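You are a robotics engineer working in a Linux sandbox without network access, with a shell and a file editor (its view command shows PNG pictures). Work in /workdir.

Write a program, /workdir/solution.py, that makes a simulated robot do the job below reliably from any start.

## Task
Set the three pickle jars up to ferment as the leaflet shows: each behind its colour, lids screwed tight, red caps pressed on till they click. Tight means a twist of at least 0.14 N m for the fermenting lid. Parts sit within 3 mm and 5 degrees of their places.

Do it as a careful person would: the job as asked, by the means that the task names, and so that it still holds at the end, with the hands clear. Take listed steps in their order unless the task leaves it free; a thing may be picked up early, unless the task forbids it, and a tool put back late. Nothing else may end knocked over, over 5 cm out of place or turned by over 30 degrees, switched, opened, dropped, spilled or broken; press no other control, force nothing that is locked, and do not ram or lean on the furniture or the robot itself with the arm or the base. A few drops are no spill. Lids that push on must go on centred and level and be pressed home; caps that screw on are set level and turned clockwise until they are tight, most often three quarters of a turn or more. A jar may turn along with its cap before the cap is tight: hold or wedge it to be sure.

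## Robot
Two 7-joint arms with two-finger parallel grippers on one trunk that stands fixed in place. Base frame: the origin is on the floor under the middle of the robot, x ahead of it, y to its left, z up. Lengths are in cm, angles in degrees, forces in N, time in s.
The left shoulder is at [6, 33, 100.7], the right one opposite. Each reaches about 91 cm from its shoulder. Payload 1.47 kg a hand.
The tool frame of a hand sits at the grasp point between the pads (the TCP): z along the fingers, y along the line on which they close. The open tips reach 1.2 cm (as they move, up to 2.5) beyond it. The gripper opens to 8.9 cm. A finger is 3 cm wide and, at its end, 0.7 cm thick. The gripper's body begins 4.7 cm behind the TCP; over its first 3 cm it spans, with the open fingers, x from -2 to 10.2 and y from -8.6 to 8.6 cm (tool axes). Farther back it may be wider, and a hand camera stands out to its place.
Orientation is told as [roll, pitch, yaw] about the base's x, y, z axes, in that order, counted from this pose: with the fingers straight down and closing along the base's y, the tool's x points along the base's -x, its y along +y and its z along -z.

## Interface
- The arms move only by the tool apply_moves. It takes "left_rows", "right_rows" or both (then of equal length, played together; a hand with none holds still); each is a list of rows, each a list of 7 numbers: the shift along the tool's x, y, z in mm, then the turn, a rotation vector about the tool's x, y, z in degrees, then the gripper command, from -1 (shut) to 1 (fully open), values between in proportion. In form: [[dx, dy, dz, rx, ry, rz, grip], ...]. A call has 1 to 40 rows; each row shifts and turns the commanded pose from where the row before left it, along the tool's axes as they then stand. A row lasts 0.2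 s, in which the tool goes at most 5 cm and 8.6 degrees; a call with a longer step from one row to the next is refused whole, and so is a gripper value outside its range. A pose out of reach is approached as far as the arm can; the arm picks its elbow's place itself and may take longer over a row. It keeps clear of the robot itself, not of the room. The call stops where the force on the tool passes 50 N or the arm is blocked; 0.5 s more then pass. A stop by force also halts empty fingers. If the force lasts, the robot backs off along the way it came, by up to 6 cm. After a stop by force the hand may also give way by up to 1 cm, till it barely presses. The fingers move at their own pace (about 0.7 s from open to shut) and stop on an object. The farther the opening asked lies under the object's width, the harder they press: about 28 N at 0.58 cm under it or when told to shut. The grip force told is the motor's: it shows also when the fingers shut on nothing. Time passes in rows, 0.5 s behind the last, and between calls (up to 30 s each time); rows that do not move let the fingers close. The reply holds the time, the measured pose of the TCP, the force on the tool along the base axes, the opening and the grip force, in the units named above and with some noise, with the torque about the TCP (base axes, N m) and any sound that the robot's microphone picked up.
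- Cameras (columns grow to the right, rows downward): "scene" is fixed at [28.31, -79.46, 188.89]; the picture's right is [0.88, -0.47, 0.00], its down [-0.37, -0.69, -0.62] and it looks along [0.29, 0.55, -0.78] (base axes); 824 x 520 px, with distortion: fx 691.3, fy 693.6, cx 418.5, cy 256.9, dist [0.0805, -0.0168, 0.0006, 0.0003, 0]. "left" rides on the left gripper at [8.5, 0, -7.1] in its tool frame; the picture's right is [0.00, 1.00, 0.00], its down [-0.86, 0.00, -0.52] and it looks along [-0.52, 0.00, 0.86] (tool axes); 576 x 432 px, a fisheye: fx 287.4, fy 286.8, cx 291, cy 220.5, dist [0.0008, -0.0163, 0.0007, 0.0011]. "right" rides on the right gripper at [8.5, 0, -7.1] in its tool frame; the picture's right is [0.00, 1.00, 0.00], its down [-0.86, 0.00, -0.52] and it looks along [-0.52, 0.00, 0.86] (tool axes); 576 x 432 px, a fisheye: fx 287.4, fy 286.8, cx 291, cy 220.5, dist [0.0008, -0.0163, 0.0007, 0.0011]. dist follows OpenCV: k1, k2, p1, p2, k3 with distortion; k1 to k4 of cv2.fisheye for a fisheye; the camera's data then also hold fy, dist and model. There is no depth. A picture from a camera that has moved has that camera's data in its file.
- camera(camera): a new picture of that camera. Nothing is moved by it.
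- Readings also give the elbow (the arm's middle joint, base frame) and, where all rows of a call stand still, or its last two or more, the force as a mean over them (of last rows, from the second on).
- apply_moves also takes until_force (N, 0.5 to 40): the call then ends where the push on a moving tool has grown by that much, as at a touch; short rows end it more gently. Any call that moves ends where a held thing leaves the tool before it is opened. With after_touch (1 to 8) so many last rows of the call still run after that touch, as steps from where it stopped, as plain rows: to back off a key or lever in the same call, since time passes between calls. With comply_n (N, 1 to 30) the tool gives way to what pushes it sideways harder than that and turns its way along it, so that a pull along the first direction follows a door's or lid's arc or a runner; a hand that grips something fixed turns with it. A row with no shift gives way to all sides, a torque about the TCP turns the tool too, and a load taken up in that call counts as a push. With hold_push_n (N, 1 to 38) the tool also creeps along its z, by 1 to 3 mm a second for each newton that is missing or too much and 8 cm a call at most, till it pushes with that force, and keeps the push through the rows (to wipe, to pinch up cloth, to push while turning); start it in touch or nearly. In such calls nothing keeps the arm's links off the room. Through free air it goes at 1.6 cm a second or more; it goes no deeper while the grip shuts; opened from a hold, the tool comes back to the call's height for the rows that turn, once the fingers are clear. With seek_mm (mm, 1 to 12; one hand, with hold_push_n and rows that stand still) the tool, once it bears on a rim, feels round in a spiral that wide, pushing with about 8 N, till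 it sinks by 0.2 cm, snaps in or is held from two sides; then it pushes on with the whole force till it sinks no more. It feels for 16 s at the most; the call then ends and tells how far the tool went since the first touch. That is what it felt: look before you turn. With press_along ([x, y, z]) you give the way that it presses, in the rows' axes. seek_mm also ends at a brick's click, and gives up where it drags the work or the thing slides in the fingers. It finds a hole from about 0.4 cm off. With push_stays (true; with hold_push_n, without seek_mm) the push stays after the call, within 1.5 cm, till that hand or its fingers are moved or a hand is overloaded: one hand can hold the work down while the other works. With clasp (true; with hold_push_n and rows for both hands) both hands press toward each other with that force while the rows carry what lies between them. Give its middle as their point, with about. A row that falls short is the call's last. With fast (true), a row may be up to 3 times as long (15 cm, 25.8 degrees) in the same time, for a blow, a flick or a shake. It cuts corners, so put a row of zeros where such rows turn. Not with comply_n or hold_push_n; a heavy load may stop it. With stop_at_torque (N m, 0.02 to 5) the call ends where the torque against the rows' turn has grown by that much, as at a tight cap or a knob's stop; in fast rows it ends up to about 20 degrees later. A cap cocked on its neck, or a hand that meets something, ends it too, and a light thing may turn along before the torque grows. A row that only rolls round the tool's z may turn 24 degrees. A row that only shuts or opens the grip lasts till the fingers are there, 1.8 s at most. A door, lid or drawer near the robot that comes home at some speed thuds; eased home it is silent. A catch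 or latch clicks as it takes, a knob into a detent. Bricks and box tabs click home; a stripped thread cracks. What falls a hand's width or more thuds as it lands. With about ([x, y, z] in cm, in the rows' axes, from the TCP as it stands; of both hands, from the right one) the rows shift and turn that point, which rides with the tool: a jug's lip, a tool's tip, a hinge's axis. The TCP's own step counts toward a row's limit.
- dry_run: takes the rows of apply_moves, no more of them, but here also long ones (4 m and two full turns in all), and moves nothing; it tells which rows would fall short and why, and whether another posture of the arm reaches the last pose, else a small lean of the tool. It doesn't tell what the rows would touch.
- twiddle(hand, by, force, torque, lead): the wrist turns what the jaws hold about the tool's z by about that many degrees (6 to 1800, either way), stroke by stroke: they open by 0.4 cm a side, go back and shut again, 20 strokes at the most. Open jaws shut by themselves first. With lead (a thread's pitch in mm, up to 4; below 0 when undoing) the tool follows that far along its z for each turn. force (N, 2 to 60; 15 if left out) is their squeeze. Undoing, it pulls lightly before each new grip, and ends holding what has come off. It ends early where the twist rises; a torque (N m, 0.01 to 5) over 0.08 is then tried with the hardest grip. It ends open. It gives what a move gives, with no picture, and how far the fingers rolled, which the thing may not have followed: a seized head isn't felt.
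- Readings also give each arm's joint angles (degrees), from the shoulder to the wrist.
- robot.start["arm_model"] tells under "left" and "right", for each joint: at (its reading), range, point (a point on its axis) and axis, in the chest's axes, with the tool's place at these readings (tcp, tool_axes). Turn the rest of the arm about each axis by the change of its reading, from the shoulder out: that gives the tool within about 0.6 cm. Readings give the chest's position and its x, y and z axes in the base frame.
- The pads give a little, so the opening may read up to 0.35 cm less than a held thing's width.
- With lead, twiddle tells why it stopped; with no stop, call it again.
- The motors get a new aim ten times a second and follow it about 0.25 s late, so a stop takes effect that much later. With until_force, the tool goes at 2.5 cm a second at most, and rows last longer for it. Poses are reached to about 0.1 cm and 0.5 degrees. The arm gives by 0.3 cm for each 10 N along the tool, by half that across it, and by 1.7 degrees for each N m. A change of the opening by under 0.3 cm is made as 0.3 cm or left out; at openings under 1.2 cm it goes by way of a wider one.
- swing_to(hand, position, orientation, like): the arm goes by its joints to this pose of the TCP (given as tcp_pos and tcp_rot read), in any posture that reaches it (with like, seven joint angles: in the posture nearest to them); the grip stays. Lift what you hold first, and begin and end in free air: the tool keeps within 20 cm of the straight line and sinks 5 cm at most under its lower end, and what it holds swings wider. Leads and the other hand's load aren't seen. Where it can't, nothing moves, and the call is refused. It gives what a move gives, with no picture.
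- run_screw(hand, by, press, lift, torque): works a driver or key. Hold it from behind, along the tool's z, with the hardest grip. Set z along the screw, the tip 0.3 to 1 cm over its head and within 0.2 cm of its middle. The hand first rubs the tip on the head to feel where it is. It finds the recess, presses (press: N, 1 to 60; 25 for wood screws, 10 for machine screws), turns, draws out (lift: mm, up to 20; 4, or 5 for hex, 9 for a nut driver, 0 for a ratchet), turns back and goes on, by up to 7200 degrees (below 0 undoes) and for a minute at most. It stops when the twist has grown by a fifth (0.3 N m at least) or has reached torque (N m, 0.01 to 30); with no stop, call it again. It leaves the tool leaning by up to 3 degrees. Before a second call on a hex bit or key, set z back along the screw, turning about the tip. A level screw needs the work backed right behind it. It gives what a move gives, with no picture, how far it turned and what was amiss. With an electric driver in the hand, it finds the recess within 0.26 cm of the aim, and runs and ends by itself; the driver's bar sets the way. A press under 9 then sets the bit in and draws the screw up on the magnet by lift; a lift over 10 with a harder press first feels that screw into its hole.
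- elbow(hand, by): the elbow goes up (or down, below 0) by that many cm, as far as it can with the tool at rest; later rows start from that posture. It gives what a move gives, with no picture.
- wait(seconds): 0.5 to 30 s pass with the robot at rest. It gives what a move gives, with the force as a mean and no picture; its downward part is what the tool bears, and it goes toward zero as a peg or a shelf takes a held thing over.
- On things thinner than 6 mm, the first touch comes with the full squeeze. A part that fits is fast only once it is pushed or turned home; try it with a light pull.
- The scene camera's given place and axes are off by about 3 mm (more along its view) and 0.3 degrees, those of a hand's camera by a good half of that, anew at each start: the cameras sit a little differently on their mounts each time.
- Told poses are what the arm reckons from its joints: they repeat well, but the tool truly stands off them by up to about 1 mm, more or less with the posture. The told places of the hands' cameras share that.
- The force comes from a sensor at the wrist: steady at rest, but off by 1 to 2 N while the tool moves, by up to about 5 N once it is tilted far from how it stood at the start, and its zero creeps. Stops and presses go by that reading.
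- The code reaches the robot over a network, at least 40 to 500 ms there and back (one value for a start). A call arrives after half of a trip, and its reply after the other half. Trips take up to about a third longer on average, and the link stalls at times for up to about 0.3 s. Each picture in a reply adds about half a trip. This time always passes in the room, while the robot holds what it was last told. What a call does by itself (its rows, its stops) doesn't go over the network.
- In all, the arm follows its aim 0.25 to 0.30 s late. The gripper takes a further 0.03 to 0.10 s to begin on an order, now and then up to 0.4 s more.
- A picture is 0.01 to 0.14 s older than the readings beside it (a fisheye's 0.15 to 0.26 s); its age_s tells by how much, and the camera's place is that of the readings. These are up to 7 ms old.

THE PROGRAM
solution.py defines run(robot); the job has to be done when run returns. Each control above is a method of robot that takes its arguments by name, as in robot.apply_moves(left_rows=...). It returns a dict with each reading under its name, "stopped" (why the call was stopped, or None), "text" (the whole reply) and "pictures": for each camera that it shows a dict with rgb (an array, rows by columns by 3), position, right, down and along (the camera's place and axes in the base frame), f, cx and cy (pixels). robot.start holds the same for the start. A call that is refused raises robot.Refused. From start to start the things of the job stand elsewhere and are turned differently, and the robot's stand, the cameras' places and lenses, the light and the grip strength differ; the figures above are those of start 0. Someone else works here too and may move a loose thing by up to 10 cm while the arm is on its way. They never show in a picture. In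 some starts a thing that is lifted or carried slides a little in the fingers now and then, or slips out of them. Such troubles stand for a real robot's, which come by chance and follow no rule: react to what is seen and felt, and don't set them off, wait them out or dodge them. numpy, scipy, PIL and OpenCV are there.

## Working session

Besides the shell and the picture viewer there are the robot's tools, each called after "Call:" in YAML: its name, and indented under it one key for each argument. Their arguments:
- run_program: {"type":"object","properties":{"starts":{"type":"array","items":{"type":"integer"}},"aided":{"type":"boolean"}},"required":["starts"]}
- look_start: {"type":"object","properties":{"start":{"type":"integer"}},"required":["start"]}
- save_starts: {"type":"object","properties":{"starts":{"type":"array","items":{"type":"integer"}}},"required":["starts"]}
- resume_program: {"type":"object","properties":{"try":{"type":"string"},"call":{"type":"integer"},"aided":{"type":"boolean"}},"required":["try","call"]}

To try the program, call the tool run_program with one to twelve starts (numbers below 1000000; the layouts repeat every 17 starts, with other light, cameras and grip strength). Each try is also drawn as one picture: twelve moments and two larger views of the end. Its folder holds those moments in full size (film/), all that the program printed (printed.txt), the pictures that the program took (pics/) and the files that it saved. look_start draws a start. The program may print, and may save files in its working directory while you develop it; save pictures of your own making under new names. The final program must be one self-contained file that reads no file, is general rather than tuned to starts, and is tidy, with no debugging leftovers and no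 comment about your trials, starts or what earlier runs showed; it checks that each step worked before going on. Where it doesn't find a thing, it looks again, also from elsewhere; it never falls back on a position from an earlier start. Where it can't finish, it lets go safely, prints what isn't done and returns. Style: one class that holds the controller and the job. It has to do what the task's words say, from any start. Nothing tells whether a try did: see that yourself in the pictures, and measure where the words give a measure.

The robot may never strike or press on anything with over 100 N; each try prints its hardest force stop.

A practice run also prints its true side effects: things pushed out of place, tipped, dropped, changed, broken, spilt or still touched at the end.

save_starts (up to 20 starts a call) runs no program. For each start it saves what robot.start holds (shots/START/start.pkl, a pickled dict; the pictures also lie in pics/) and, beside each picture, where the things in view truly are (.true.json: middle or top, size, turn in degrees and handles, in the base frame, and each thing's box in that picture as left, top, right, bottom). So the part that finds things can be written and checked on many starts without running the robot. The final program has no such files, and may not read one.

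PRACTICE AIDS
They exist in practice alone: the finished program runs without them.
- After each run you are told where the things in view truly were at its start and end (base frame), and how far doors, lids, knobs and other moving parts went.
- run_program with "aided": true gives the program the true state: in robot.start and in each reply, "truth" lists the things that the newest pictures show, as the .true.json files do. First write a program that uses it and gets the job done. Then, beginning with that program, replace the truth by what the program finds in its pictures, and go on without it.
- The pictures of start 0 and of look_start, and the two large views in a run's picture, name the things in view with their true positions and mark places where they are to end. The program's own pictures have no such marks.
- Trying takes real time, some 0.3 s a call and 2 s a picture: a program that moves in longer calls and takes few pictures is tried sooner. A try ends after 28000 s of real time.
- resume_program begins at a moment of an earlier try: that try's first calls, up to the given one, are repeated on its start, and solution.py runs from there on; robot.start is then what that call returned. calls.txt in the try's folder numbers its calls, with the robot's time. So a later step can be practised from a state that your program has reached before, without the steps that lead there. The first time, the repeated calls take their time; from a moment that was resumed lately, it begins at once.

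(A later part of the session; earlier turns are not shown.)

```bash
cd /workdir && cat dev/src/c_fit.py
```

```text
# ---------------------------------------------------------------- outlines and pose fitting

def circle(radius, z, count=40):
    """Edge samples, each a point, a direction along the edge and a direction out of the shape."""
    a = np.linspace(0, 2 * np.pi, count, endpoint=False)
    outward = np.stack([np.cos(a), np.sin(a), 0 * a], 1)
    return np.stack([radius * outward + z * Z, np.cross(Z, outward), outward], 1)


def rectangle(centre, half_x, half_y, corner=0.2, step=0.5):
    sides = []
    for out, along, depth, half in ((X, Y, half_x, half_y - corner), (Y, X, half_y, half_x - corner)):
        for sign in (1, -1):
            mid = np.array(centre) + sign * depth * out
            sides.append(line_edge(mid - half * along, mid + half * along, sign * out, int(2 * half / step) + 1))
    return np.vstack(sides)


def inverted(edges):
    return edges * [[1], [1], [-1]]


def facing(edges, eye):
    return np.sum((eye - edges[:, 0]) * edges[:, 2], 1) > 0


def thin_line(edges, eye):
    """Both flanks of a line that is about a pixel wide."""
    across = 0.0028 * np.cross(edges[:, 1], eye - edges[:, 0])
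    return np.vstack([np.stack([edges[:, 0] + s * across, edges[:, 1], s * unit(across)], 1) for s in (1, -1)])


def cylinder_sides(eye, r0, z0, r1, z1, count):
    distance = np.hypot(*eye[:2])
    radius = r0 + (r1 - r0) * (eye[2] - z0) / (z1 - z0)
    if distance < 1.05 * abs(radius) + 0.12 * abs(eye[2] - z0):
        return np.zeros((0, 3, 3))
    outs = [turn((heading(eye) + s * np.degrees(np.arccos(radius / distance))) * Z)[:, 0] for s in (1, -1)]
    return np.vstack([line_edge(r0 * out + z0 * Z, r1 * out + z1 * Z, out, count) for out in outs])


def cylinder(eye, radius, z0, z1, count=40):
    """The silhouette of a solid cylinder."""
    edges = [cylinder_sides(eye, radius, z0, radius, z1, int(count * (z1 - z0) / (8 * radius)) + 1)]
    for z, seen in ((z0, eye[2] < z0), (z1, eye[2] > z1)):
        rim = circle(radius, z, count)
        rim = rim[facing(rim, eye) != seen]
        rim[:, 2, 2] = 1 if z == z1 else -1
        edges.append(rim)
    return np.vstack(edges)


def outline(part, eye):
    """The edges of a part that show from an eye point in its frame, by the filter that finds them."""
    if part.kind == "cap":
        return {"red": cylinder(eye, 1.94, -0.05, 1.39, 56)}
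    if part.kind == "float" and hasattr(part, "capped"):
        return {"murky": cylinder_sides(eye, 1.05, 1.0, 1.05, 2.6, 20)}
    if part.kind == "float":
        return {"green": circle(1.05, 3.55) if hasattr(part, "stacked") else cylinder(eye, 1.03, -0.08, 3.5)}
    if part.kind == "lid":
        rim = circle(2.84, 1.57, 64)
        return {"pale": np.vstack([rim[~facing(rim, eye)], inverted(cylinder(eye, 1.1, 1.66, 2.58, 28))])}
    if part.kind == "airlock":
        rim, floor, mark = circle(1.69, 9.38, 48), circle(1.68, 3.93, 32), circle(1.71, 6.51, 72)
        if eye[2] - 9.4 > 0.6 * np.hypot(*eye[:2]):
            edges = [rim, inverted(circle(1.51, 9.4, 24)), floor[facing(floor, eye * [0.5, 0.5, 1])]]
        else:
            edges = [rim[facing(rim, eye) != (eye[2] > 9.4)] + [0 * Z, 0 * Z, Z],
                     cylinder_sides(eye, 0.6, 3.15, 1.6, 3.75, 4)]
        edges.append(cylinder_sides(eye, 1.67, 3.9, 1.68, 9.3, 20))
        if eye[2] < 1.6 * np.hypot(*eye[:2]):
            edges.append(cylinder_sides(eye, 0.45, 0.1, 0.45, 1.6, 8))
        lid = circle(2.84, 0.67, 96 if hasattr(part, "with_lid") else 0)
        return {"glassy": np.vstack(edges), "pale": lid[~facing(lid, eye)],
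                "dark line": thin_line(mark[facing(mark, 0.7 * eye)], eye)}
    if part.kind == "jar":
        corners = circle(1.07, 7.1, 20)
        corners = corners[np.abs(corners[:, 0, :2]).min(1) > 0.1]
        corners[:, 0, :2] += 1.55 * np.sign(corners[:, 0, :2])
        top = np.vstack([rectangle(7.1 * Z, 2.62, 2.62, 1.07, 0.3), corners])
        edges = [top[~facing(top, eye)]]
        for corner in box_points((-1.57, 1.57), (-1.57, 1.57), (0, 0))[::2]:
            sides = cylinder_sides(eye - corner, 1.07, 1.0, 1.07, 7.0, 10) + [corner, 0 * Z, 0 * Z]
            edges.append(sides[np.all(sides[:, 2, :2] * corner[:2] > 0, 1)])
        return {part.colour: np.vstack(edges)}
    if part.kind == "stand":
        places = POCKET_PITCH * np.arange(-1, 2)
        edges = {colour: rectangle((x, -3.68, 3.43), 3.24, 1.14) for colour, x in zip(COLOURS, places)}
        pockets = [rectangle((x, POCKET_BACK, 3.4), 3.03, 3.03) for x in places]
        return {**edges, "light": inverted(np.vstack(pockets))}
    if part.kind == "leaflet":
        sides = [line_edge((s * 21, 0, 0), (s * 21, 1.5, 2.6), s * X, 6) for s in (1, -1)]
        return {"pale": np.vstack([line_edge(-21 * X, 21 * X, -Y, 60), *sides])}
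    if part.kind == "mat":
        top, foot = (rectangle(z * Z, 13.0, 12.0, step=1.0) for z in (1, 0))
        return {"warm": inverted(np.vstack([top[~facing(top, eye)], foot[facing(foot, eye)]]))}
    holes = [inverted(circle(0.5, 2.1, 10)) + [x * X, 0 * Z, 0 * Z] for x in (-7.5, 0, 7.5)]
    return {"light": np.vstack([rectangle(2.1 * Z, 11.0, 1.85, step=0.8), *holes])}


def match_edges(part, view, reach):
    """For each visible outline point: where it is, its normal, the edge's offset and its quality."""
    found = []
    for name, edges in outline(part, (view.pos - part.p) @ part.R).items():
        edges = edges @ part.R.T
        edges = edges[visible(view, part.p + edges[:, 0])] if len(edges) else edges
        if len(edges):
            points = part.p + edges[:, 0]
            pixels, normals = edge_normals(view, points, edges[:, 1], edges[:, 2])
            pixels += BLOOM * normals
            found.append((points, normals, *find_edges(filtered(view, name), pixels, normals, reach)))
    return [np.concatenate(column) for column in zip(*found)]


def near_views(part, views, most=4):
    """The nearest views that show the part."""
    near = [view for view in views if visible(view, part.p + HEIGHT[part.kind] * part.R[:, 2:].T)[0]]
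    return sorted(near, key=lambda view: np.linalg.norm(view.pos - part.p))[:most]


def fit_pose(part, views, shift, twist, axes=np.eye(3), reaches=(6, 4, 3, 2, 2)):
    """Moves a part's outline onto the edges; shift and twist tell its doubt along the given axes."""
    doubt = np.r_[shift, twist, 0.7] + 1e-4
    prior, change, start = np.diag(doubt ** -2.0), np.zeros(7), part
    for reach in reaches:
        A, b = prior.copy(), -prior @ change
        for view in views:
            found = match_edges(part, view, reach)
            if found:
                points, normals, offset, quality = found
                slope = pixel_gradient(view, points, normals)
                J = np.c_[slope @ axes, np.radians(np.cross(points - middle(part), slope)) @ axes,
                          np.ones(len(points))]
                offset = offset - change[6]
                weighted = J.T * quality ** 2 / (1 + (2.5 * offset / reach) ** 2)
                A, b = A + weighted @ J, b + weighted @ offset
        change += np.linalg.solve(A, b)
        R = turn(axes @ change[3:6]) @ start.R
        part = moved(start, middle(start) + axes @ change[:3] - R[:, 2] * HEIGHT[part.kind] / 2, R)
    part.score = agreement(part, views)
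    return part


def agreement(part, views):
    """The share of a part's visible outline that lies on clean edges."""
    found = [match_edges(part, view, 2) for view in views]
    marks = [quality * np.exp(-(offset / 2) ** 2) for _, _, offset, quality in filter(None, found)]
    return sum(m.sum() for m in marks) / (sum(map(len, marks)) + 4)


# ---------------------------------------------------------------- searching the table

CELL = 0.2
CORNER = np.array([44.0, -54.0])
GRID = (300, 610)


def plane_points(z, window=np.s_[:, :]):
    cells = np.moveaxis(np.indices(GRID, np.float32), 0, -1)[window]
    return np.dstack([CORNER + CELL * cells, np.full(cells.shape[:2], z)])


def plane_average(views, z, measure):
    """The mean over the views of something measured on their pictures laid onto a level plane."""
    total, weights = 0.0, np.full((*GRID, 1), 0.02, np.float32)
    for view in views:
        i, j = ((view.pos[:2] - CORNER) / CELL).astype(int)
        window = np.s_[max(i - 130, 0):i + 130, max(j - 130, 0):j + 130]
        points = plane_points(z, window)
        pixels = project(view, points)
        weight = ((sample(view.clear, pixels) > 0.99) * unit(view.pos - points)[..., 2] ** 4)[..., None]
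        value = measure(view, pixels)
        total = total + np.zeros((*GRID, value.shape[2]), np.float32)
        total[window] += weight * value
        weights[window] += weight
    return total / weights


def plane_edges(views, z, name):
    """The direction in which a filter falls off, long where the views agree on an edge in the plane."""
    def falls(view, pixels):
        image = cv2.GaussianBlur(sample(filtered(view, name), pixels), (0, 0), 0.7)
        slope = np.dstack(np.gradient(image))
        return -slope / (np.linalg.norm(slope, axis=2, keepdims=True) + 1.5)
    return plane_average(views, z, falls)


# For each way that a kind can rest: the height of its telling edges, and the turns to try.
STANDING = {"cap": (1.2, [0]), "float": (3.4, [0]), "lid": (1.7, [0]), "airlock": (9.4, [0]),
            "jar": (7.0, range(0, 90, 10)), "stand": (3.4, range(-135, -44, 3)),
            "rack": (2.1, range(-135, -44, 3)), "mat": (1.0, range(0, 180, 3)),
            "leaflet": (0.0, np.arange(-135, -44, 1.5))}
LYING = {"float": (1.1, range(0, 180, 15)), "airlock": (1.7, range(0, 360, 8))}


def candidates(blank_part, views, ground, lying, count):
    """The poses on a level ground at which a part's outline from above best meets the edges."""
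    height, yaws = (LYING if lying else STANDING)[blank_part.kind]
    tipped = turn(90 * Y) if lying else np.eye(3)
    centre = HEIGHT[blank_part.kind] / 2 * Z
    shape = {name: edges for name, edges in outline(blank_part, centre + 300 * tipped[2]).items()
             if len(edges) and name != "dark line"}
    fields = {name: plane_edges(views, ground + height, name) for name in shape}
    size = int(max(np.linalg.norm(((edges[:, 0] - centre) @ tipped.T)[:, :2], axis=1).max()
                   for edges in shape.values()) / CELL) + 2
    best, best_yaw = np.zeros(GRID, np.float32), np.zeros(GRID)
    for yaw in yaws:
        R, score = turn(yaw * Z) @ tipped, 0
        for name, edges in shape.items():
            outward = unit((edges[:, 2] @ R.T)[:, :2])
            cells = np.round((((edges[:, 0] - centre) @ R.T)[:, :2] + 0.08 * outward) / CELL).astype(int) + size
            kernel = np.zeros((2 * size + 1, 2 * size + 1, 2), np.float32)
            np.add.at(kernel, tuple(cells.T), outward / sum(map(len, shape.values())))
            score = score + sum(cv2.filter2D(fields[name][..., k], -1, kernel[..., k]) for k in (0, 1))
        best_yaw[score > best] = yaw
        best = np.maximum(best, score)
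    poses = []
    while len(poses) < count and best.max() > 0.1:
        i, j = np.unravel_index(best.argmax(), GRID)
        R = turn(best_yaw[i, j] * Z) @ tipped
        mid = np.r_[CORNER + CELL * np.array([i, j]), ground + (height if lying else centre[2])]
        poses.append(moved(blank_part, mid - R @ centre, R))
        cv2.circle(best, (int(j), int(i)), 12, 0, -1)
    return poses


def fit_resting(part, views, rise=0.5):
    """Refines the pose of a part that rests on something; rise is the doubt about its height."""
    if is_lying(part):
        return fit_pose(part, views, (3, 3, rise), (0, rise, 20), turn(heading(part.R[:, 2]) * Z))
    if part.kind == "cap" and len(views) > 2:
        tipped = fit_pose(part, views, (3, 3, rise), (15, 15, 0))
        if angle_between(tipped.R[:, 2], Z) > 10:
            return tipped
    return fit_pose(part, views, (3, 3, rise), (0, 0, 0 if part.kind in ROUND else 20))


# Middle and half width of the hue, and the range of the saturation, of each kind of surface.
TINT = {"cap": (3, 13, 0.5, 1), "float": (53, 22, 0.25, 1), "lid": (0, 180, 0, 0.36),
        "airlock": (0, 180, 0, 0.38), "leaflet": (0, 180, 0, 0.42),
        "purple": (324, 38, 0.1, 1), "orange": (23, 14, 0.2, 1), "green": (85, 38, 0.1, 1)}
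LEAST_SCORE = 0.34
LEAST_FIND = {"jar": 0.34, "lid": 0.45, "airlock": 0.28, "float": 0.39, "cap": 0.34}
LABEL_CONTRAST = 1.9


def right_colour(part, views):
    name = part.colour or part.kind
    if name not in TINT:
        return True
    if part.kind == "leaflet":
        spots = np.linspace((-19, 0.6, 1.0), (19, 0.6, 1.0), 20)
    elif part.kind == "airlock" or is_lying(part):
        spots = circle(0.5 * RADIUS[part.kind], 0.53 * HEIGHT[part.kind], 12)[:, 0]
    else:
        spots = circle(0.7 * RADIUS[part.kind], STANDING[part.kind][0], 12)[:, 0]
    points = part.p + spots @ part.R.T
    rgb = np.median(np.vstack([sample(view.rgb, project(view, points)) for view in views[:3]]), 0)
    hue, saturation, _ = cv2.cvtColor(rgb[None, None], cv2.COLOR_RGB2HSV)[0, 0]
    mid, spread, low, high = TINT[name]
    return abs(wrap(hue - mid)) <= spread and low <= saturation <= high


def spine(part):
    """Points along the thick stretch of a part's axis."""
    shares = (0.55, 0.7, 0.85) if part.kind == "airlock" else (0.25, 0.5, 0.75)
    return part.p + HEIGHT[part.kind] * np.outer(shares, part.R[:, 2])


def overlaps(part, other):
    """Whether a part would take the place of another thing, seen from above."""
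    x, y, _ = (middle(part) - other.p) @ other.R
    if other.kind == "leaflet":
        return abs(x) < 22 and y > -0.5
    if other.kind == "mat":
        return part.kind == "mat" and np.hypot(x, y) < 23
    if part.kind not in RADIUS:
        return False
    if other.kind in ("stand", "rack"):
        sunk = np.vstack(solids(part))[:, 2].min() < other.p[2] + HEIGHT[other.kind] - 0.6
        return sunk and abs(x) < 12 and abs(y) < (5 if other.kind == "stand" else 1)
    gap = np.linalg.norm(spine(part)[:, None, :2] - spine(other)[:, :2], axis=2).min()
    return gap < 0.75 * (RADIUS[part.kind] + RADIUS[other.kind])


def search(kind, colour, count, views, grounds, known):
    """Finds up to count parts of a kind that rest on one of the grounds, beside the known things."""
    trials, found = [], []
    for lying in (False, True)[:1 + (kind in LYING)]:
        for ground in grounds:
            for part in candidates(Record(kind=kind, colour=colour), views, ground, lying, 2 * count + 6):
                near = near_views(part, views)
                if near and not any(overlaps(part, other) for other in known) and right_colour(part, near):
                    trials.append(fit_resting(part, near))
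    for part in sorted(trials, key=lambda part: -part.score):
        clear = part.score > LEAST_FIND.get(kind, 0.22)
        if clear and len(found) < count and not any(overlaps(part, other) for other in known + found):
            found.append(part)
    return found


def label_contrast(jar, views, jars):
    """How much paler the label's band is than the rest of a jar's -y side, in the best view of it."""
    bands = [jar.p + box_points((-1.2, 1.2), (-2.9, -2.9), zs, 0.25) @ jar.R.T
             for zs in ((4.0, 5.4), (6.4, 6.8), (2.6, 3.0))]
    contrasts = []
    for view in views:
        ray = view.pos - bands[0].mean(0)
        line = bands[0].mean(0) + np.outer(np.linspace(0, 2.5, 8), ray / ray[2])
        hidden = any(np.abs((line - other.p) @ other.R)[:, :2].max(1).min() < 2.8 for other in jars)
        if unit(ray) @ jar.R[:, 1] < -0.22 and not hidden and visible(view, np.vstack(bands)).all():
            label, above, below = (sample(view.rgb, project(view, band)).min(1).mean() + 4 for band in bands)
            contrasts.append(label / np.sqrt(above * below))
    return max(contrasts, default=LABEL_CONTRAST)


def face_label(jar, views, jars):
    """The jar with its frame turned so that its label lies on the -y side, like the stand's colours."""
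    turns = [moved(jar, jar.p, jar.R @ turn(angle * Z)) for angle in (0, 90, 180, 270)]
    contrasts = [label_contrast(turned, views, jars) for turned in turns]
    return changed(turns[np.argmax(contrasts)], sure=max(contrasts) > 1.2 * LABEL_CONTRAST)


def end_shade(part, views, top):
    """How bright one end of a lying float is beside its side, or None if no view shows that end."""
    end, outward = part.p + top * HEIGHT["float"] * part.R[:, 2], (2 * top - 1) * part.R[:, 2]
    points = np.array([end + 0.1 * Z, middle(part) + RADIUS["float"] * Z])
    shades = [np.divide(*sample(view.rgb, project(view, points))[:, 1] + 1) for view in views
              if 0.4 < unit(view.pos - end) @ outward < 0.85 and visible(view, points).all()]
    return np.percentile(shades, 25) if shades else None


def open_end_down(part, views):
    """A lying float with its foot at the darker end, which is the open one."""
    foot, top = (end_shade(part, views, top) or 0.16 for top in (False, True))
    if foot > top:
        part = moved(part, part.p + HEIGHT["float"] * part.R[:, 2], turn(180 * Z) @ part.R)
    part.sure = min(foot, top) < 0.1
    return part


def cloth_heaps(views, table):
    """The cells of the table that heaps of yellow cloth cover."""
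    def yellow(view, pixels):
        return np.float32(sample(filtered(view, "green"), pixels) > 0.13 * sample(view.rgb, pixels)[..., 1])[..., None]

    share = cv2.blur(plane_average(views, table + 2, yellow), (9, 9))
    return cv2.morphologyEx(np.uint8(share > 0.4), cv2.MORPH_OPEN, disc(4.5)) > 0


def disc(radius):
    return cv2.getStructuringElement(cv2.MORPH_ELLIPSE, (2 * int(round(radius / CELL)) + 1,) * 2)


def fit_widely(part, views):
    """Fits an upright part whose height is known and whose place may be a little off."""
    best = fit_resting(part, views, rise=0.05)
    for offset in circle(0.7, 0.0, 6)[:, 0]:
        if best.score < 0.5:
            trial = fit_resting(moved(part, part.p + offset, part.R), views, rise=0.05)
            best = max(best, trial, key=lambda seen: seen.score)
    return best


def fit_held(held, views, lead):
    """The pose in the tool frame of a held part; another pose must beat the given one by a lead."""
    up, pads = views[-1].R[2], (finger_reach(views[-1].width) - 1.5) * Z
    axes = np.array([np.cross(Y, up), Y, up]).T
    views = [changed(view, pos=(view.pos - view.p) @ view.R, axes=view.axes @ view.R, p=0 * Z, R=np.eye(3))
             for view in views]

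    def fits(slides, pitches, shift, twist, reaches=(5, 3, 2, 2)):
        for slide, pitch in product(slides, pitches):
            start = moved(held, pads + turn(pitch * Y) @ (held.p - pads) - slide * up, turn(pitch * Y) @ held.R)
            yield fit_pose(start, views, shift, twist, axes, reaches)

    steady = best = fit_pose(held, views, (0.04, 0.04, 0.15), (0, 0, 0), views[-1].axes.T, (5, 3, 2, 2))
    slid = fits((0, 0.5, 1.0), (0,), (0.03, 0.04, 0.5), (0, 0, 0))
    turned = fits((0, 0.7), (0, -6, 6, -14, 14), (0.1, 0.04, 0.5), (0, 4, 0))
    askew = fits((0, 0.7, 1.4, 2.1, 2.8), (0, -8, 8), (0.4, 0.3, 0.5), (4, 4, 2), (8, 5, 3, 2, 2))
    for trials, least, enough in ((slid, lead / 3, 1.0), (turned, lead, 1.0), (askew, 0.17, 0.42)):
        rival = max(trials, key=lambda seen: seen.score) if best.score < enough else best
        if rival.score > best.score + least:
            best = rival
    if best is steady:
        return changed(held, score=steady.score)
    between = best.p + (pads - best.p) @ best.R[:, 2] * best.R[:, 2]
    return moved(best, best.p - between * Y, best.R)
```

```bash
cd /workdir && cat dev/src/d_plan.py
```

```text
# ---------------------------------------------------------------- room for the hand

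SHOULDER = {"left": np.array([6.0, 33.0, 100.7]), "right": np.array([6.0, -33.0, 100.7])}
LONGEST_STRETCH, WIDEST_TWIST = 63.8, 150.0
JAW_ROOM = 0.9
MARGINS = (0.2, 0.6, 1.2, 2.0)
SLABS = {"stand": (12.5, 5.5), "rack": (11.0, 1.85), "mat": (13.0, 12.0)}


def solids(part):
    """Convex pieces of a thing as points in the base frame."""
    def drum(radius, z0, z1):
        return np.vstack([circle(radius, z, 16)[:, 0] for z in (z0, (z0 + z1) / 2, z1)])

    if part.kind in SLABS:
        x, y = SLABS[part.kind]
        pieces = [box_points((-x, x), (-y, y), (0, HEIGHT[part.kind]))]
    elif part.kind == "jar":
        corners = box_points((-2.1, 2.1), (-2.1, 2.1), (0, 0))[::2]
        pieces = [np.vstack([drum(0.8, 0, 8.3) + corner for corner in corners]), drum(2.6, 8.3, 10)]
    elif part.kind == "lid":
        pieces = [drum(2.9, 0, 1.7), drum(1.0, 1.7, 2.7)]
    elif part.kind == "airlock":
        pieces = [drum(0.7, 0, 3.1), drum(1.7 if is_lying(part) else 1.9, 3.1, 9.4)]
    else:
        pieces = [drum(RADIUS[part.kind], 0, HEIGHT[part.kind])]
    return [part.p + piece @ part.R.T for piece in pieces]


def height_maps(floor, things):
    """How high things stand over each cell, widened by each of the margins."""
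    heights = floor.copy()
    for thing in things:
        if thing.kind == "leaflet":
            x, y, _ = np.moveaxis((plane_points(0) - thing.p) @ thing.R, -1, 0)
            slope = thing.p[2] + np.minimum(1.0 + 1.9 * y, 28)
            heights = np.float32(np.where((np.abs(x) < 22) & (y > -0.3), np.maximum(slope, heights), heights))
            continue
        for piece in solids(thing):
            hull = cv2.convexHull(np.round((piece[:, 1::-1] - CORNER[::-1]) / CELL).astype(np.int32))
            heights = np.maximum(heights, cv2.fillConvexPoly(np.zeros_like(heights), hull, piece[:, 2].max()))
    return np.stack([cv2.dilate(heights, disc(margin)) for margin in MARGINS], -1)


def below(maps, points):
    """For each point and each margin, the height of what lies under it."""
    cells = np.clip(((points[:, :2] - CORNER) / CELL + 0.5).astype(int), 0, np.array(GRID) - 1)
    return maps[cells[:, 0], cells[:, 1]]


def depths(maps, points):
    """For each margin, how far the points would have to rise to be clear."""
    return (below(maps, points) - points[:, 2:]).max(0)


@lru_cache(maxsize=None)
def hand_points(*widths):
    """Points on the fingers at these openings, and a little outside the hand, camera and wrist."""
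    boxes = [((-2.5, 3.5), (-5.4, 5.4), (-10, -4.3), 1.5), ((-4.2, 4.2), (-4.9, 4.9), (-21, -8), 2),
             ((-6, -4), (-2, 2), (-12, -7.7), 2), ((4, 11.3), (-2.3, 2.3), (-13, -6), 2),
             ((-6, 6), (-6, 6), (-32, -20), 2.4)]
    return np.vstack([box_points(*box) for box in boxes] + [p for w in widths for p in finger_pieces(w, 0.9)])


def wrist_frame(hand, p, z):
    """The tool axes at which the last joint is at its middle, and the place of the wrist."""
    flange = p - 24.7 * z
    outward = unit((flange - SHOULDER[hand]) * [1, 1, 0]) + 0.5 * Z
    x = unit(outward - (outward @ z) * z)
    return np.array([x, np.cross(z, x), z]).T, flange - 7.6 * x


def posture(hand, p, R):
    """How far the arm is stretched, and how far its last joint is twisted."""
    frame, wrist = wrist_frame(hand, p, R[:, 2])
    return np.linalg.norm(wrist - SHOULDER[hand]), heading(R[:, 0] @ frame)


def pose_cost(hand, p, R, width, maps, rise=5.0, room=JAW_ROOM):
    """The price of gripping or letting go at a pose; infinite where the hand cannot be."""
    stretch, twist = posture(hand, p, R)
    if stretch > LONGEST_STRETCH or abs(twist) > WIDEST_TWIST:
        return np.inf
    stretch = max(stretch, posture(hand, p + rise * Z, R)[0])
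    if stretch > LONGEST_STRETCH:
        return np.inf
    points = p + hand_points(width, width + room) @ R.T
    if R[2, 2] > -0.7:
        points = np.vstack([points, wrist_frame(hand, p, R[:, 2])[1] + box_points((-6, 6), (-6, 6), (-6, -6), 2.4)])
    blocked = depths(maps, points) > -0.1
    if blocked[0]:
        return np.inf
    return blocked @ [0, 6, 2, 0.7] + 0.3 * max(stretch - 60, (40 - stretch) / 4, 0) ** 2 + (twist / 70) ** 2


# ---------------------------------------------------------------- grasps

# The height on a part down to which the pads reach, and the leans of the hand from its axis, best first.
PAD_DOWN_TO = {"jar": 5.4, "lid": 0.3, "airlock": 5.5, "float": 2.1, "cap": 0.28}
UPRIGHT_LEANS = {"jar": (0, 8, 16, 24, 32, 42), "lid": (0, 8, 16, 24, 32, 40), "cap": (0, 8, 16, 24, 32, 40),
                 "airlock": (8, 68, 16, 0, 76, 28, 58, 42), "float": (12, 0, 24, 34, 44)}
LYING_LEANS = {"airlock": (72, 82, 62, 92, 102, 114, 126, 136), "float": (90, 82, 98, 74, 106, 116, 126)}


def hold(part, lean, spin, higher=0.0, flip=0, bite=np.inf):
    """The part's pose in the tool frame when the hand leans from its axis and is spun round it."""
    R = aim(spin, lean).T
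    axis, forward = R[:, 2], np.cross(R[:, 2], Y)
    radius = RADIUS[part.kind]

    def pad_extent(direction):
        return 1.25 * abs(direction[0]) + 1.65 * abs(direction[2]) + 0.25 * np.abs(direction).max()

    foot = (finger_reach(2 * radius) - 1.9) * Z - (pad_extent(axis) + PAD_DOWN_TO[part.kind] + higher) * axis
    if is_lying(part):
        past_axis = min(radius - 0.3 - (radius + 1.2) * abs(np.sin(np.radians(spin))), bite)
        foot = foot + max(pad_extent(forward) - past_axis, 0) * forward
    return moved(part, turn(flip * Z) @ foot, turn(flip * Z) @ R)


def tool_pose(held, p, R):
    """Where the tool is when the part that it holds is at a pose."""
    return p - R @ held.R.T @ held.p, R @ held.R.T


def grasp_pose(grasp):
    p, R = tool_pose(grasp.held, grasp.part.p, grasp.part.R)
    return p, turn(grasp.skew * Z) @ R


def ways_to_hold(part, anyhow):
    """Leans, spins, shifts along the axis, flips and bites; anyhow adds some that only serve to move it."""
    long = part.kind == "airlock"
    if not is_lying(part):
        return UPRIGHT_LEANS[part.kind], range(0, 360, 90 if part.kind == "jar" else 15), (0, 1.6)[:1 + long], (0,)
    leans = LYING_LEANS[part.kind] + (53, 43, 143) * anyhow
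    if long:
        return leans, (0, -8, 8, -16, 16), (0, -1.6, 1.6), (0, 180), (np.inf, 0.45)[:1 + anyhow]
    return leans, (0, -7, 7), (0, -1.8, -3.4)[:1 + 2 * anyhow], (0, 180)


def grasps(part, maps, anyhow=False, skew=0, pads_along=0 * Z):
    """Every way for either hand to take a part, cheapest first; fingers set askew turn it as they shut."""
    ways, room, cheapest = ways_to_hold(part, anyhow), JAW_ROOM + 0.11 * abs(skew), {}
    for way in product(*ways):
        lean, spin, higher, flip = way[:4]
        grasp = Record(part=part, lean=lean, held=hold(part, *way), skew=skew, room=room)
        p, R = grasp_pose(grasp)
        awkward = 0.2 * ways[0].index(lean) ** 2 + 12 * abs(R[2, 1]) + 0.5 * abs(higher) + flip / 180
        awkward += 12 * (R[:, 1] @ pads_along) ** 2 + sum(3 / bite for bite in way[4:])
        for hand in SHOULDER:
            cost = awkward + pose_cost(hand, p, R, 2 * RADIUS[part.kind], maps, room=room)
            cost += 1.5 * getattr(part, "mishaps", []).count((hand, lean)) ** 2
            key = hand, lean, flip, spin * (part.kind == "jar")
            if cost < (cheapest[key].cost if key in cheapest else np.inf):
                cheapest[key] = changed(grasp, hand=hand, cost=cost)
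    return sorted(cheapest.values(), key=lambda grasp: grasp.cost)


def best_move(options, p, attitudes, maps):
    """The cheapest pair of a grasp and an attitude in which to set the part down at p, or None."""
    best = None
    for grasp in options:
        if best and grasp.cost >= best.cost:
            break
        for R in attitudes:
            tool = tool_pose(grasp.held, p, R)
            if tool[1][2, 2] < 0.3 and tool[1][2, 0] > -0.6:
                cost = grasp.cost + pose_cost(grasp.hand, *tool, 2 * RADIUS[grasp.part.kind], maps)
                if cost < (best.cost if best else np.inf):
                    best = Record(grasp=grasp, p=p, R=R, cost=cost)
    return best


def spun(step):
    return [turn(angle * Z) for angle in range(0, 360, step)]


# ---------------------------------------------------------------- ways through the air

# The margin and the room below that a hand keeps, its detours, and what a step and a step over uneven
# ground cost beside a cm of height. Glass is carried low, round tall things rather than over them.
EMPTY = Record(margin=3, room=1.4, detours=(), step=0.4, uneven=0.0)
LOADED = Record(margin=2, room=0.9, detours=(), step=0.4, uneven=0.0)
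WITH_JAR = Record(margin=1, room=0.9, detours=(0, -4, -7.5, -9.5, -13, 4, 8), step=0.06, uneven=0.12)


def leg(hand, start, end, bow=0):
    """Close steps from one pose to another, bowed to a side, with the last joint twisting evenly."""
    (p0, R0), (p1, R1) = start, end
    twists, poses = (posture(hand, p0, R0)[1], posture(hand, p1, R1)[1]), []
    turning = max(abs(twists[1] - twists[0]), angle_between(R0[:, 2], R1[:, 2]))
    for s in np.linspace(0, 1, 2 + int(max(np.linalg.norm([*(p1 - p0)[:2], 3 * bow]) / 1.2, turning / 4))):
        p = p0 + s * (p1 - p0) + bow * np.sin(np.pi * s) * unit(np.cross(Z, p1 - p0))
        frame = wrist_frame(hand, p, unit((1 - s) * R0[:, 2] + s * R1[:, 2]))[0]
        poses.append((p, frame @ turn(((1 - s) * twists[0] + s * twists[1]) * Z)))
    return poses


def tracks(hand, start, end, detours):
    """Ways from one pose to another: straight, bowed, and by way of sliding out between neighbours."""
    def slid(pose, by):
        return pose[0] + by * turn(wrap(heading(pose[1][:, 1]), 90) * Z)[:, 0], pose[1]

    yield leg(hand, start, end)
    if np.linalg.norm((end[0] - start[0])[:2]) > 6:
        for bow in (5, -5, 10, -10):
            yield leg(hand, start, end, bow)
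        for out, back in product(detours, repeat=2):
            first, last = slid(start, out), slid(end, back)
            yield leg(hand, start, first) + leg(hand, first, last)[1:-1] + leg(hand, last, end)


def route(hand, start, end, cloud, maps, style):
    """Poses from one to another that keep some points of the tool frame over everything, but low."""
    levels, routes = cloud @ start[1][2], []
    sole = cloud[levels < levels.min() + 0.8]
    for track in tracks(hand, start, end, style.detours):
        rises = [depths(maps, p + cloud @ R.T)[style.margin] + style.room for p, R in track]
        heights = roof([p[2] for p, _ in track] + np.maximum(rises, 0))
        poses = [(np.r_[p[:2], z], R) for (p, R), z in zip(track, heights)]
        excess = max(posture(hand, *pose)[0] for pose in poses) - LONGEST_STRETCH
        steps = sum(style.step + style.uneven * (np.ptp(below(maps, p + sole @ R.T)[:, 0]) > 1.3) for p, R in poses)
        routes.append((heights.max() + steps + 20 * max(excess, 0), poses))
    return min(routes, key=lambda pair: pair[0])[1] + [end]


def roof(heights):
    """The lowest arch over a row of heights."""
    corners = [0]
    while corners[-1] < len(heights) - 1:
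        rises = heights[corners[-1] + 1:] - heights[corners[-1]]
        corners.append(corners[-1] + 1 + int(np.argmax(rises / np.arange(1, len(rises) + 1))))
    return np.interp(range(len(heights)), corners, heights[corners])
```

```bash
cd /workdir && cat dev/src/e_next.py
```

```text
# ---------------------------------------------------------------- choosing the next move

ORDER = ("jar", "lid", "airlock", "float", "cap")
# Heights of a part's foot over the stand's: at its first touch, when it is let go, and in the end.
TOUCH = {"jar": 3.4, "lid": 11.0, "airlock": 12.3, "float": 19.9, "cap": 19.9}
RELEASE = {"jar": 1.0, "lid": 10.0, "airlock": 10.5, "float": 18.1, "cap": 18.7}
SEAT = {"jar": 1.0, "lid": 9.6, "airlock": 10.5, "float": 15.0, "cap": 18.7}


def seat(scene, colour, kind, heights=SEAT):
    """A part in its place over the pocket behind a colour."""
    local = [POCKET_PITCH * (COLOURS.index(colour) - 1), POCKET_BACK, heights[kind]]
    return Record(kind=kind, colour=colour if kind == "jar" else None, stacked=True,
                  p=scene.stand.p + scene.stand.R @ local, R=scene.stand.R)


def bearer(scene, colour):
    """The thing that takes the next part at a colour."""
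    count = scene.built[colour]
    return changed(seat(scene, colour, ORDER[min(count, 3) - 1]), with_lid=True) if count else scene.stand


def obstacles(scene, loose=None, built=None):
    """Height maps of the scene with these loose parts, and so many parts stacked at each colour."""
    stacks = [seat(scene, colour, kind) for colour, count in (built or scene.built).items() for kind in ORDER[:count]]
    return height_maps(scene.floor, scene.fixed + [scene.stand] + stacks + (scene.loose if loose is None else loose))


def others(scene, *parts):
    return [other for other in scene.loose if all(other is not part for part in parts)]


def obstacles_at_its_turn(scene, part):
    rank = ORDER.index(part.kind)
    later = [other for other in scene.loose if ORDER.index(other.kind) > rank]
    return obstacles(scene, later, dict.fromkeys(COLOURS, rank + 1))


def open_colours(scene, part):
    return [colour for colour in COLOURS
            if scene.built[colour] <= ORDER.index(part.kind) and part.colour in (None, colour)]


def seat_maps(scene, part, colour):
    """What is in the hand's way at a seat; the stack under the part itself is not."""
    rank = ORDER.index(part.kind)
    built = {c: 0 if c == colour else max(scene.built[c], rank) for c in COLOURS}
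    return obstacles(scene, [other for other in others(scene, part) if ORDER.index(other.kind) >= rank], built)


def move_to_seat(scene, options, colour, maps):
    if not options:
        return None
    goal = seat(scene, colour, options[0].part.kind, RELEASE)
    move = best_move(options, goal.p, [goal.R] if goal.kind == "jar" else spun(15), maps)
    if move:
        move.colour = colour
    return move


def free_spots(scene, part, maps):
    """Level, empty places on the table or a mat, the handiest first."""
    room = 3.0 if part.kind in ("jar", "airlock") else 2.0
    top = cv2.dilate(maps[..., -1], disc(room))
    level = (top - cv2.erode(maps[..., 0], disc(room + 1)) < 0.1) & (top < scene.table + 1.5)
    things = np.array([thing.p for thing in scene.fixed + [scene.stand] if thing.kind != "leaflet"])
    low, high = things[:, :2].min(0) - [11, 10], things[:, :2].max(0) + [0, 10]
    spots = [np.r_[point[:2], z] for point, z, flat in
             zip(*(array[::10, ::10].reshape(-1, *array.shape[2:]) for array in (plane_points(0), top, level)))
             if flat and np.all(point[:2] > low) and np.all(point[:2] < high)]
    handy = np.array([60.0, (part.p[1] + scene.stand.p[1]) / 2])
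    spread = []
    for spot in sorted(spots, key=lambda spot: np.linalg.norm(spot[:2] - handy)):
        if all(np.linalg.norm(spot - other) > 5 for other in spread):
            spread.append(spot)
    return spread


def move_aside(scene, part):
    """A move by the plainest grasp that brings a part to a better place, or None."""
    maps = obstacles(scene, others(scene, part))
    manners = [*product([False], (0, 35, -35)), *product([True], (0, 25, -25, 42, -42))]
    options = (grasps(part, maps, *manner) for manner in (manners if is_lying(part) else manners[:1]))
    return next(filter(None, (move_to_free_place(scene, part, some) for some in options)), None)


def move_to_free_place(scene, part, options, anywhere=False):
    """A move to a free place, best one from which the part can be taken straight to its seat, or None."""
    if not options:
        return None
    now, later = obstacles(scene, others(scene, part)), obstacles_at_its_turn(scene, part)
    seats = {colour: seat_maps(scene, part, colour) for colour in open_colours(scene, part)}
    rests = [(0 * Z, [R]) for R in spun(15)] if part.kind == "jar" else [(0 * Z, spun(15))]
    if part.kind in LYING:
        tipped = [R @ turn(90 * Y) for R in spun(30)]
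        rests += [(RADIUS[part.kind] * Z - HEIGHT[part.kind] / 2 * R[:, 2], [R]) for R in tipped]
    moves = []
    for spot in free_spots(scene, part, now):
        for offset, attitudes in rests:
            move = best_move(options, spot + offset, attitudes, now)
            if move:
                resting = moved(part, move.p, move.R)
                again = grasps(resting, later)
                onward = [move_to_seat(scene, again, colour, maps) for colour, maps in seats.items()]
                if anywhere or any(onward):
                    wobbly = part.kind == "airlock" and not is_lying(resting)
                    move.cost += np.mean([step.cost if step else 15 for step in onward]) + 8 * wobbly
                    move.colour = None
                    moves.append(move)
        if len(moves) >= 8:
            break
    return min(moves, key=lambda move: move.cost, default=None)


def lowest_cost(options):
    return options[0].cost if options else np.inf


def make_way(scene, part):
    """A move that takes a part, or else a neighbour that hems it in, to a better place."""
    move = move_aside(scene, part)
    neighbours = [o for o in others(scene, part) if np.linalg.norm(middle(o) - middle(part)) < 14]
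    groups = [[o] for o in neighbours] + [list(pair) for pair in permutations(neighbours, 2)]
    for group in groups:
        if not move and grasps(part, obstacles(scene, others(scene, part, *group))):
            move = move_aside(scene, group[0])
    return move


def next_move(scene, kind):
    """The next move toward seating the parts of a kind, or None if there is none."""
    for part in scene.loose:
        if part.kind != kind and not hasattr(part, "settled"):
            part.settled = True
            late = lowest_cost(grasps(part, obstacles_at_its_turn(scene, part)))
            now = lowest_cost(grasps(part, obstacles(scene, others(scene, part)))) if late > 6 else late
            move = make_way(scene, part) if late == np.inf or late > now + 5 else None
            if move and move.cost + 2 < late:
                del part.settled
                return move
    parts = [part for part in scene.loose if part.kind == kind and open_colours(scene, part)]
    colours = [colour for colour in COLOURS if scene.built[colour] == ORDER.index(kind)]
    table = []
    for part in parts:
        options = grasps(part, obstacles(scene, others(scene, part)))
        table.append({colour: move_to_seat(scene, options, colour, seat_maps(scene, part, colour))
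                      for colour in open_colours(scene, part)})
    table += [{}] * (len(colours) - len(table))
    plans = ([row.get(colour) for row, colour in zip(rows, colours)] for rows in permutations(table))
    plan = min(plans, key=lambda moves: sum(move.cost if move else 100 for move in moves))
    if any(plan):
        return min(filter(None, plan), key=lambda move: 2 * move.grasp.cost - move.cost
                   - 0.05 * np.linalg.norm(move.p - SHOULDER[move.grasp.hand]))
    return next(filter(None, (make_way(scene, part) for part in parts)), None)


def best_stroke(scene, colour, ready):
    """The hand, its lean and the longest run of clockwise spins for screwing a lid."""
    lid, strokes = seat(scene, colour, "lid"), []
    maps = seat_maps(scene, lid, colour)
    for hand, lean in product(SHOULDER, (0, 10, 20, 30)):
        held = hold(lid, lean, 0)
        runs = [[]]
        for spin in heading(lid.p - SHOULDER[hand]) + np.arange(120, -121, -10):
            cost = pose_cost(hand, *tool_pose(held, lid.p, turn(spin * Z)), 2 * RADIUS["lid"], maps, rise=4.0)
            runs = runs[:-1] + [runs[-1] + [spin]] if cost < 8 else runs + [[]]
        spins = max(runs, key=len)
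        if len(spins) > 2:
            strokes.append(Record(hand=hand, held=held, spins=spins,
                                  cost=lean / 8 + 36 / (len(spins) - 1) - (hand in ready)))
    if not strokes:
        raise RuntimeError("no hand can turn the lid")
    return min(strokes, key=lambda stroke: stroke.cost)


def best_press(scene, colour):
    """The hand, the place of its lowest finger edge from the TCP, and its axes for pressing a cap."""
    cap, presses = seat(scene, colour, "cap"), []
    maps = seat_maps(scene, cap, colour)
    for hand, lean, aside in product(SHOULDER, (8, 16, 24, 32, 40), (0, -25, 25)):
        R = aim(heading(cap.p - SHOULDER[hand]) + aside, lean)
        tip = R @ [-1.15, 0, finger_reach(0) - 0.35] - 0.35 * Z
        cost = pose_cost(hand, cap.p + HEIGHT["cap"] * Z - tip, R, 0.0, maps, rise=3.0)
        presses.append((cost + (lean / 18) ** 2, hand, tip, R))
    return min(presses, key=lambda press: press[0])[1:]


def read_stack(scene, colour, views):
    """How many parts are stacked at a colour; it takes clearer signs to raise the count than to keep it."""
    for count in range(len(ORDER), 0, -1):
        top = seat(scene, colour, ORDER[count - 1])
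        scores = [fit_resting(top, [view], rise=0.2).score for view in near_views(top, views, 5)]
        if max(scores, default=0) > (0.28 if count <= scene.built[colour] else 0.55):
            return count
    return 0


def float_offset(scene, colour, views):
    """How far a float hangs off the axis of the cap over it, going by views from the side."""
    directions, offsets = [], []
    for view in views:
        cap = fit_widely(seat(scene, colour, "cap"), [view])
        if cap.score < LEAST_SCORE:
            raise RuntimeError("a cap is not in its place")
        centred = changed(cap, kind="float", capped=True, p=cap.p + (SEAT["float"] - SEAT["cap"]) * Z)
        directions.append(unit(np.cross(Z, cap.p - view.pos)))
        axes = turn(heading(directions[-1]) * Z)
        offsets.append((fit_pose(centred, [view], (1, 0, 0), (0, 0, 0), axes).p - cap.p) @ directions[-1])
    return np.linalg.lstsq(directions, offsets, rcond=1e-3)[0]


def find_loose(scene, kind, colour, count, views):
    """Up to count more parts of a kind on the table and the mats, or else on top of the stand or the rack."""
    known = [scene.stand] + scene.fixed + scene.loose
    found = search(kind, colour, count, views, [scene.table, scene.table + 1], known)
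    if len(found) < count:
        shelves = [thing for thing in known if thing.kind in ("stand", "rack")]
        found += [part for part in search(kind, colour, count - len(found), views, [scene.table + 3.3], known + found)
                  if any(overlaps(moved(part, part.p - 4 * Z, part.R), shelf) for shelf in shelves)]
    return found


def read_scene(views, built):
    """All that the views show: the fixtures, how far each stack has got, and the loose parts."""
    stands = search("stand", None, 1, views, [TABLE_HEIGHT], [])
    if not stands:
        return None
    table = stands[0].p[2]
    fixed = search("leaflet", None, 1, views, [table + 0.5], [])
    fixed += [moved(mat, np.r_[mat.p[:2], table], mat.R) for mat in search("mat", None, 2, views, [table], fixed)]
    fixed += search("rack", None, 1, views, [table + 1], fixed)
    scene = Record(table=table, floor=np.float32(table + 8 * cloth_heaps(views, table)), stand=stands[0],
                   fixed=fixed, loose=[], built=dict(built))
    for colour in COLOURS:
        scene.built[colour] = read_stack(scene, colour, views)
        jar = face_label(seat(scene, colour, "jar"), views, [seat(scene, other, "jar") for other in COLOURS])
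        if scene.built[colour] == 1 and jar.sure and jar.R[:, 0] @ scene.stand.R[:, 0] < 0.5:
            scene.built[colour] = 0
            scene.loose.append(jar)
        elif scene.built[colour] == 0:
            scene.loose += find_loose(scene, "jar", colour, 1, views)
    scene.loose = [face_label(jar, views, scene.loose) for jar in scene.loose]
    for kind in ("lid", "cap", "float", "airlock"):
        count = sum(count <= ORDER.index(kind) for count in scene.built.values())
        if count:
            rest = [without(view, scene.loose) for view in views] if kind == "airlock" else views
            scene.loose += [open_end_down(part, views) if kind == "float" and is_lying(part) else part
                            for part in find_loose(scene, kind, None, count, rest)]
    return scene
```

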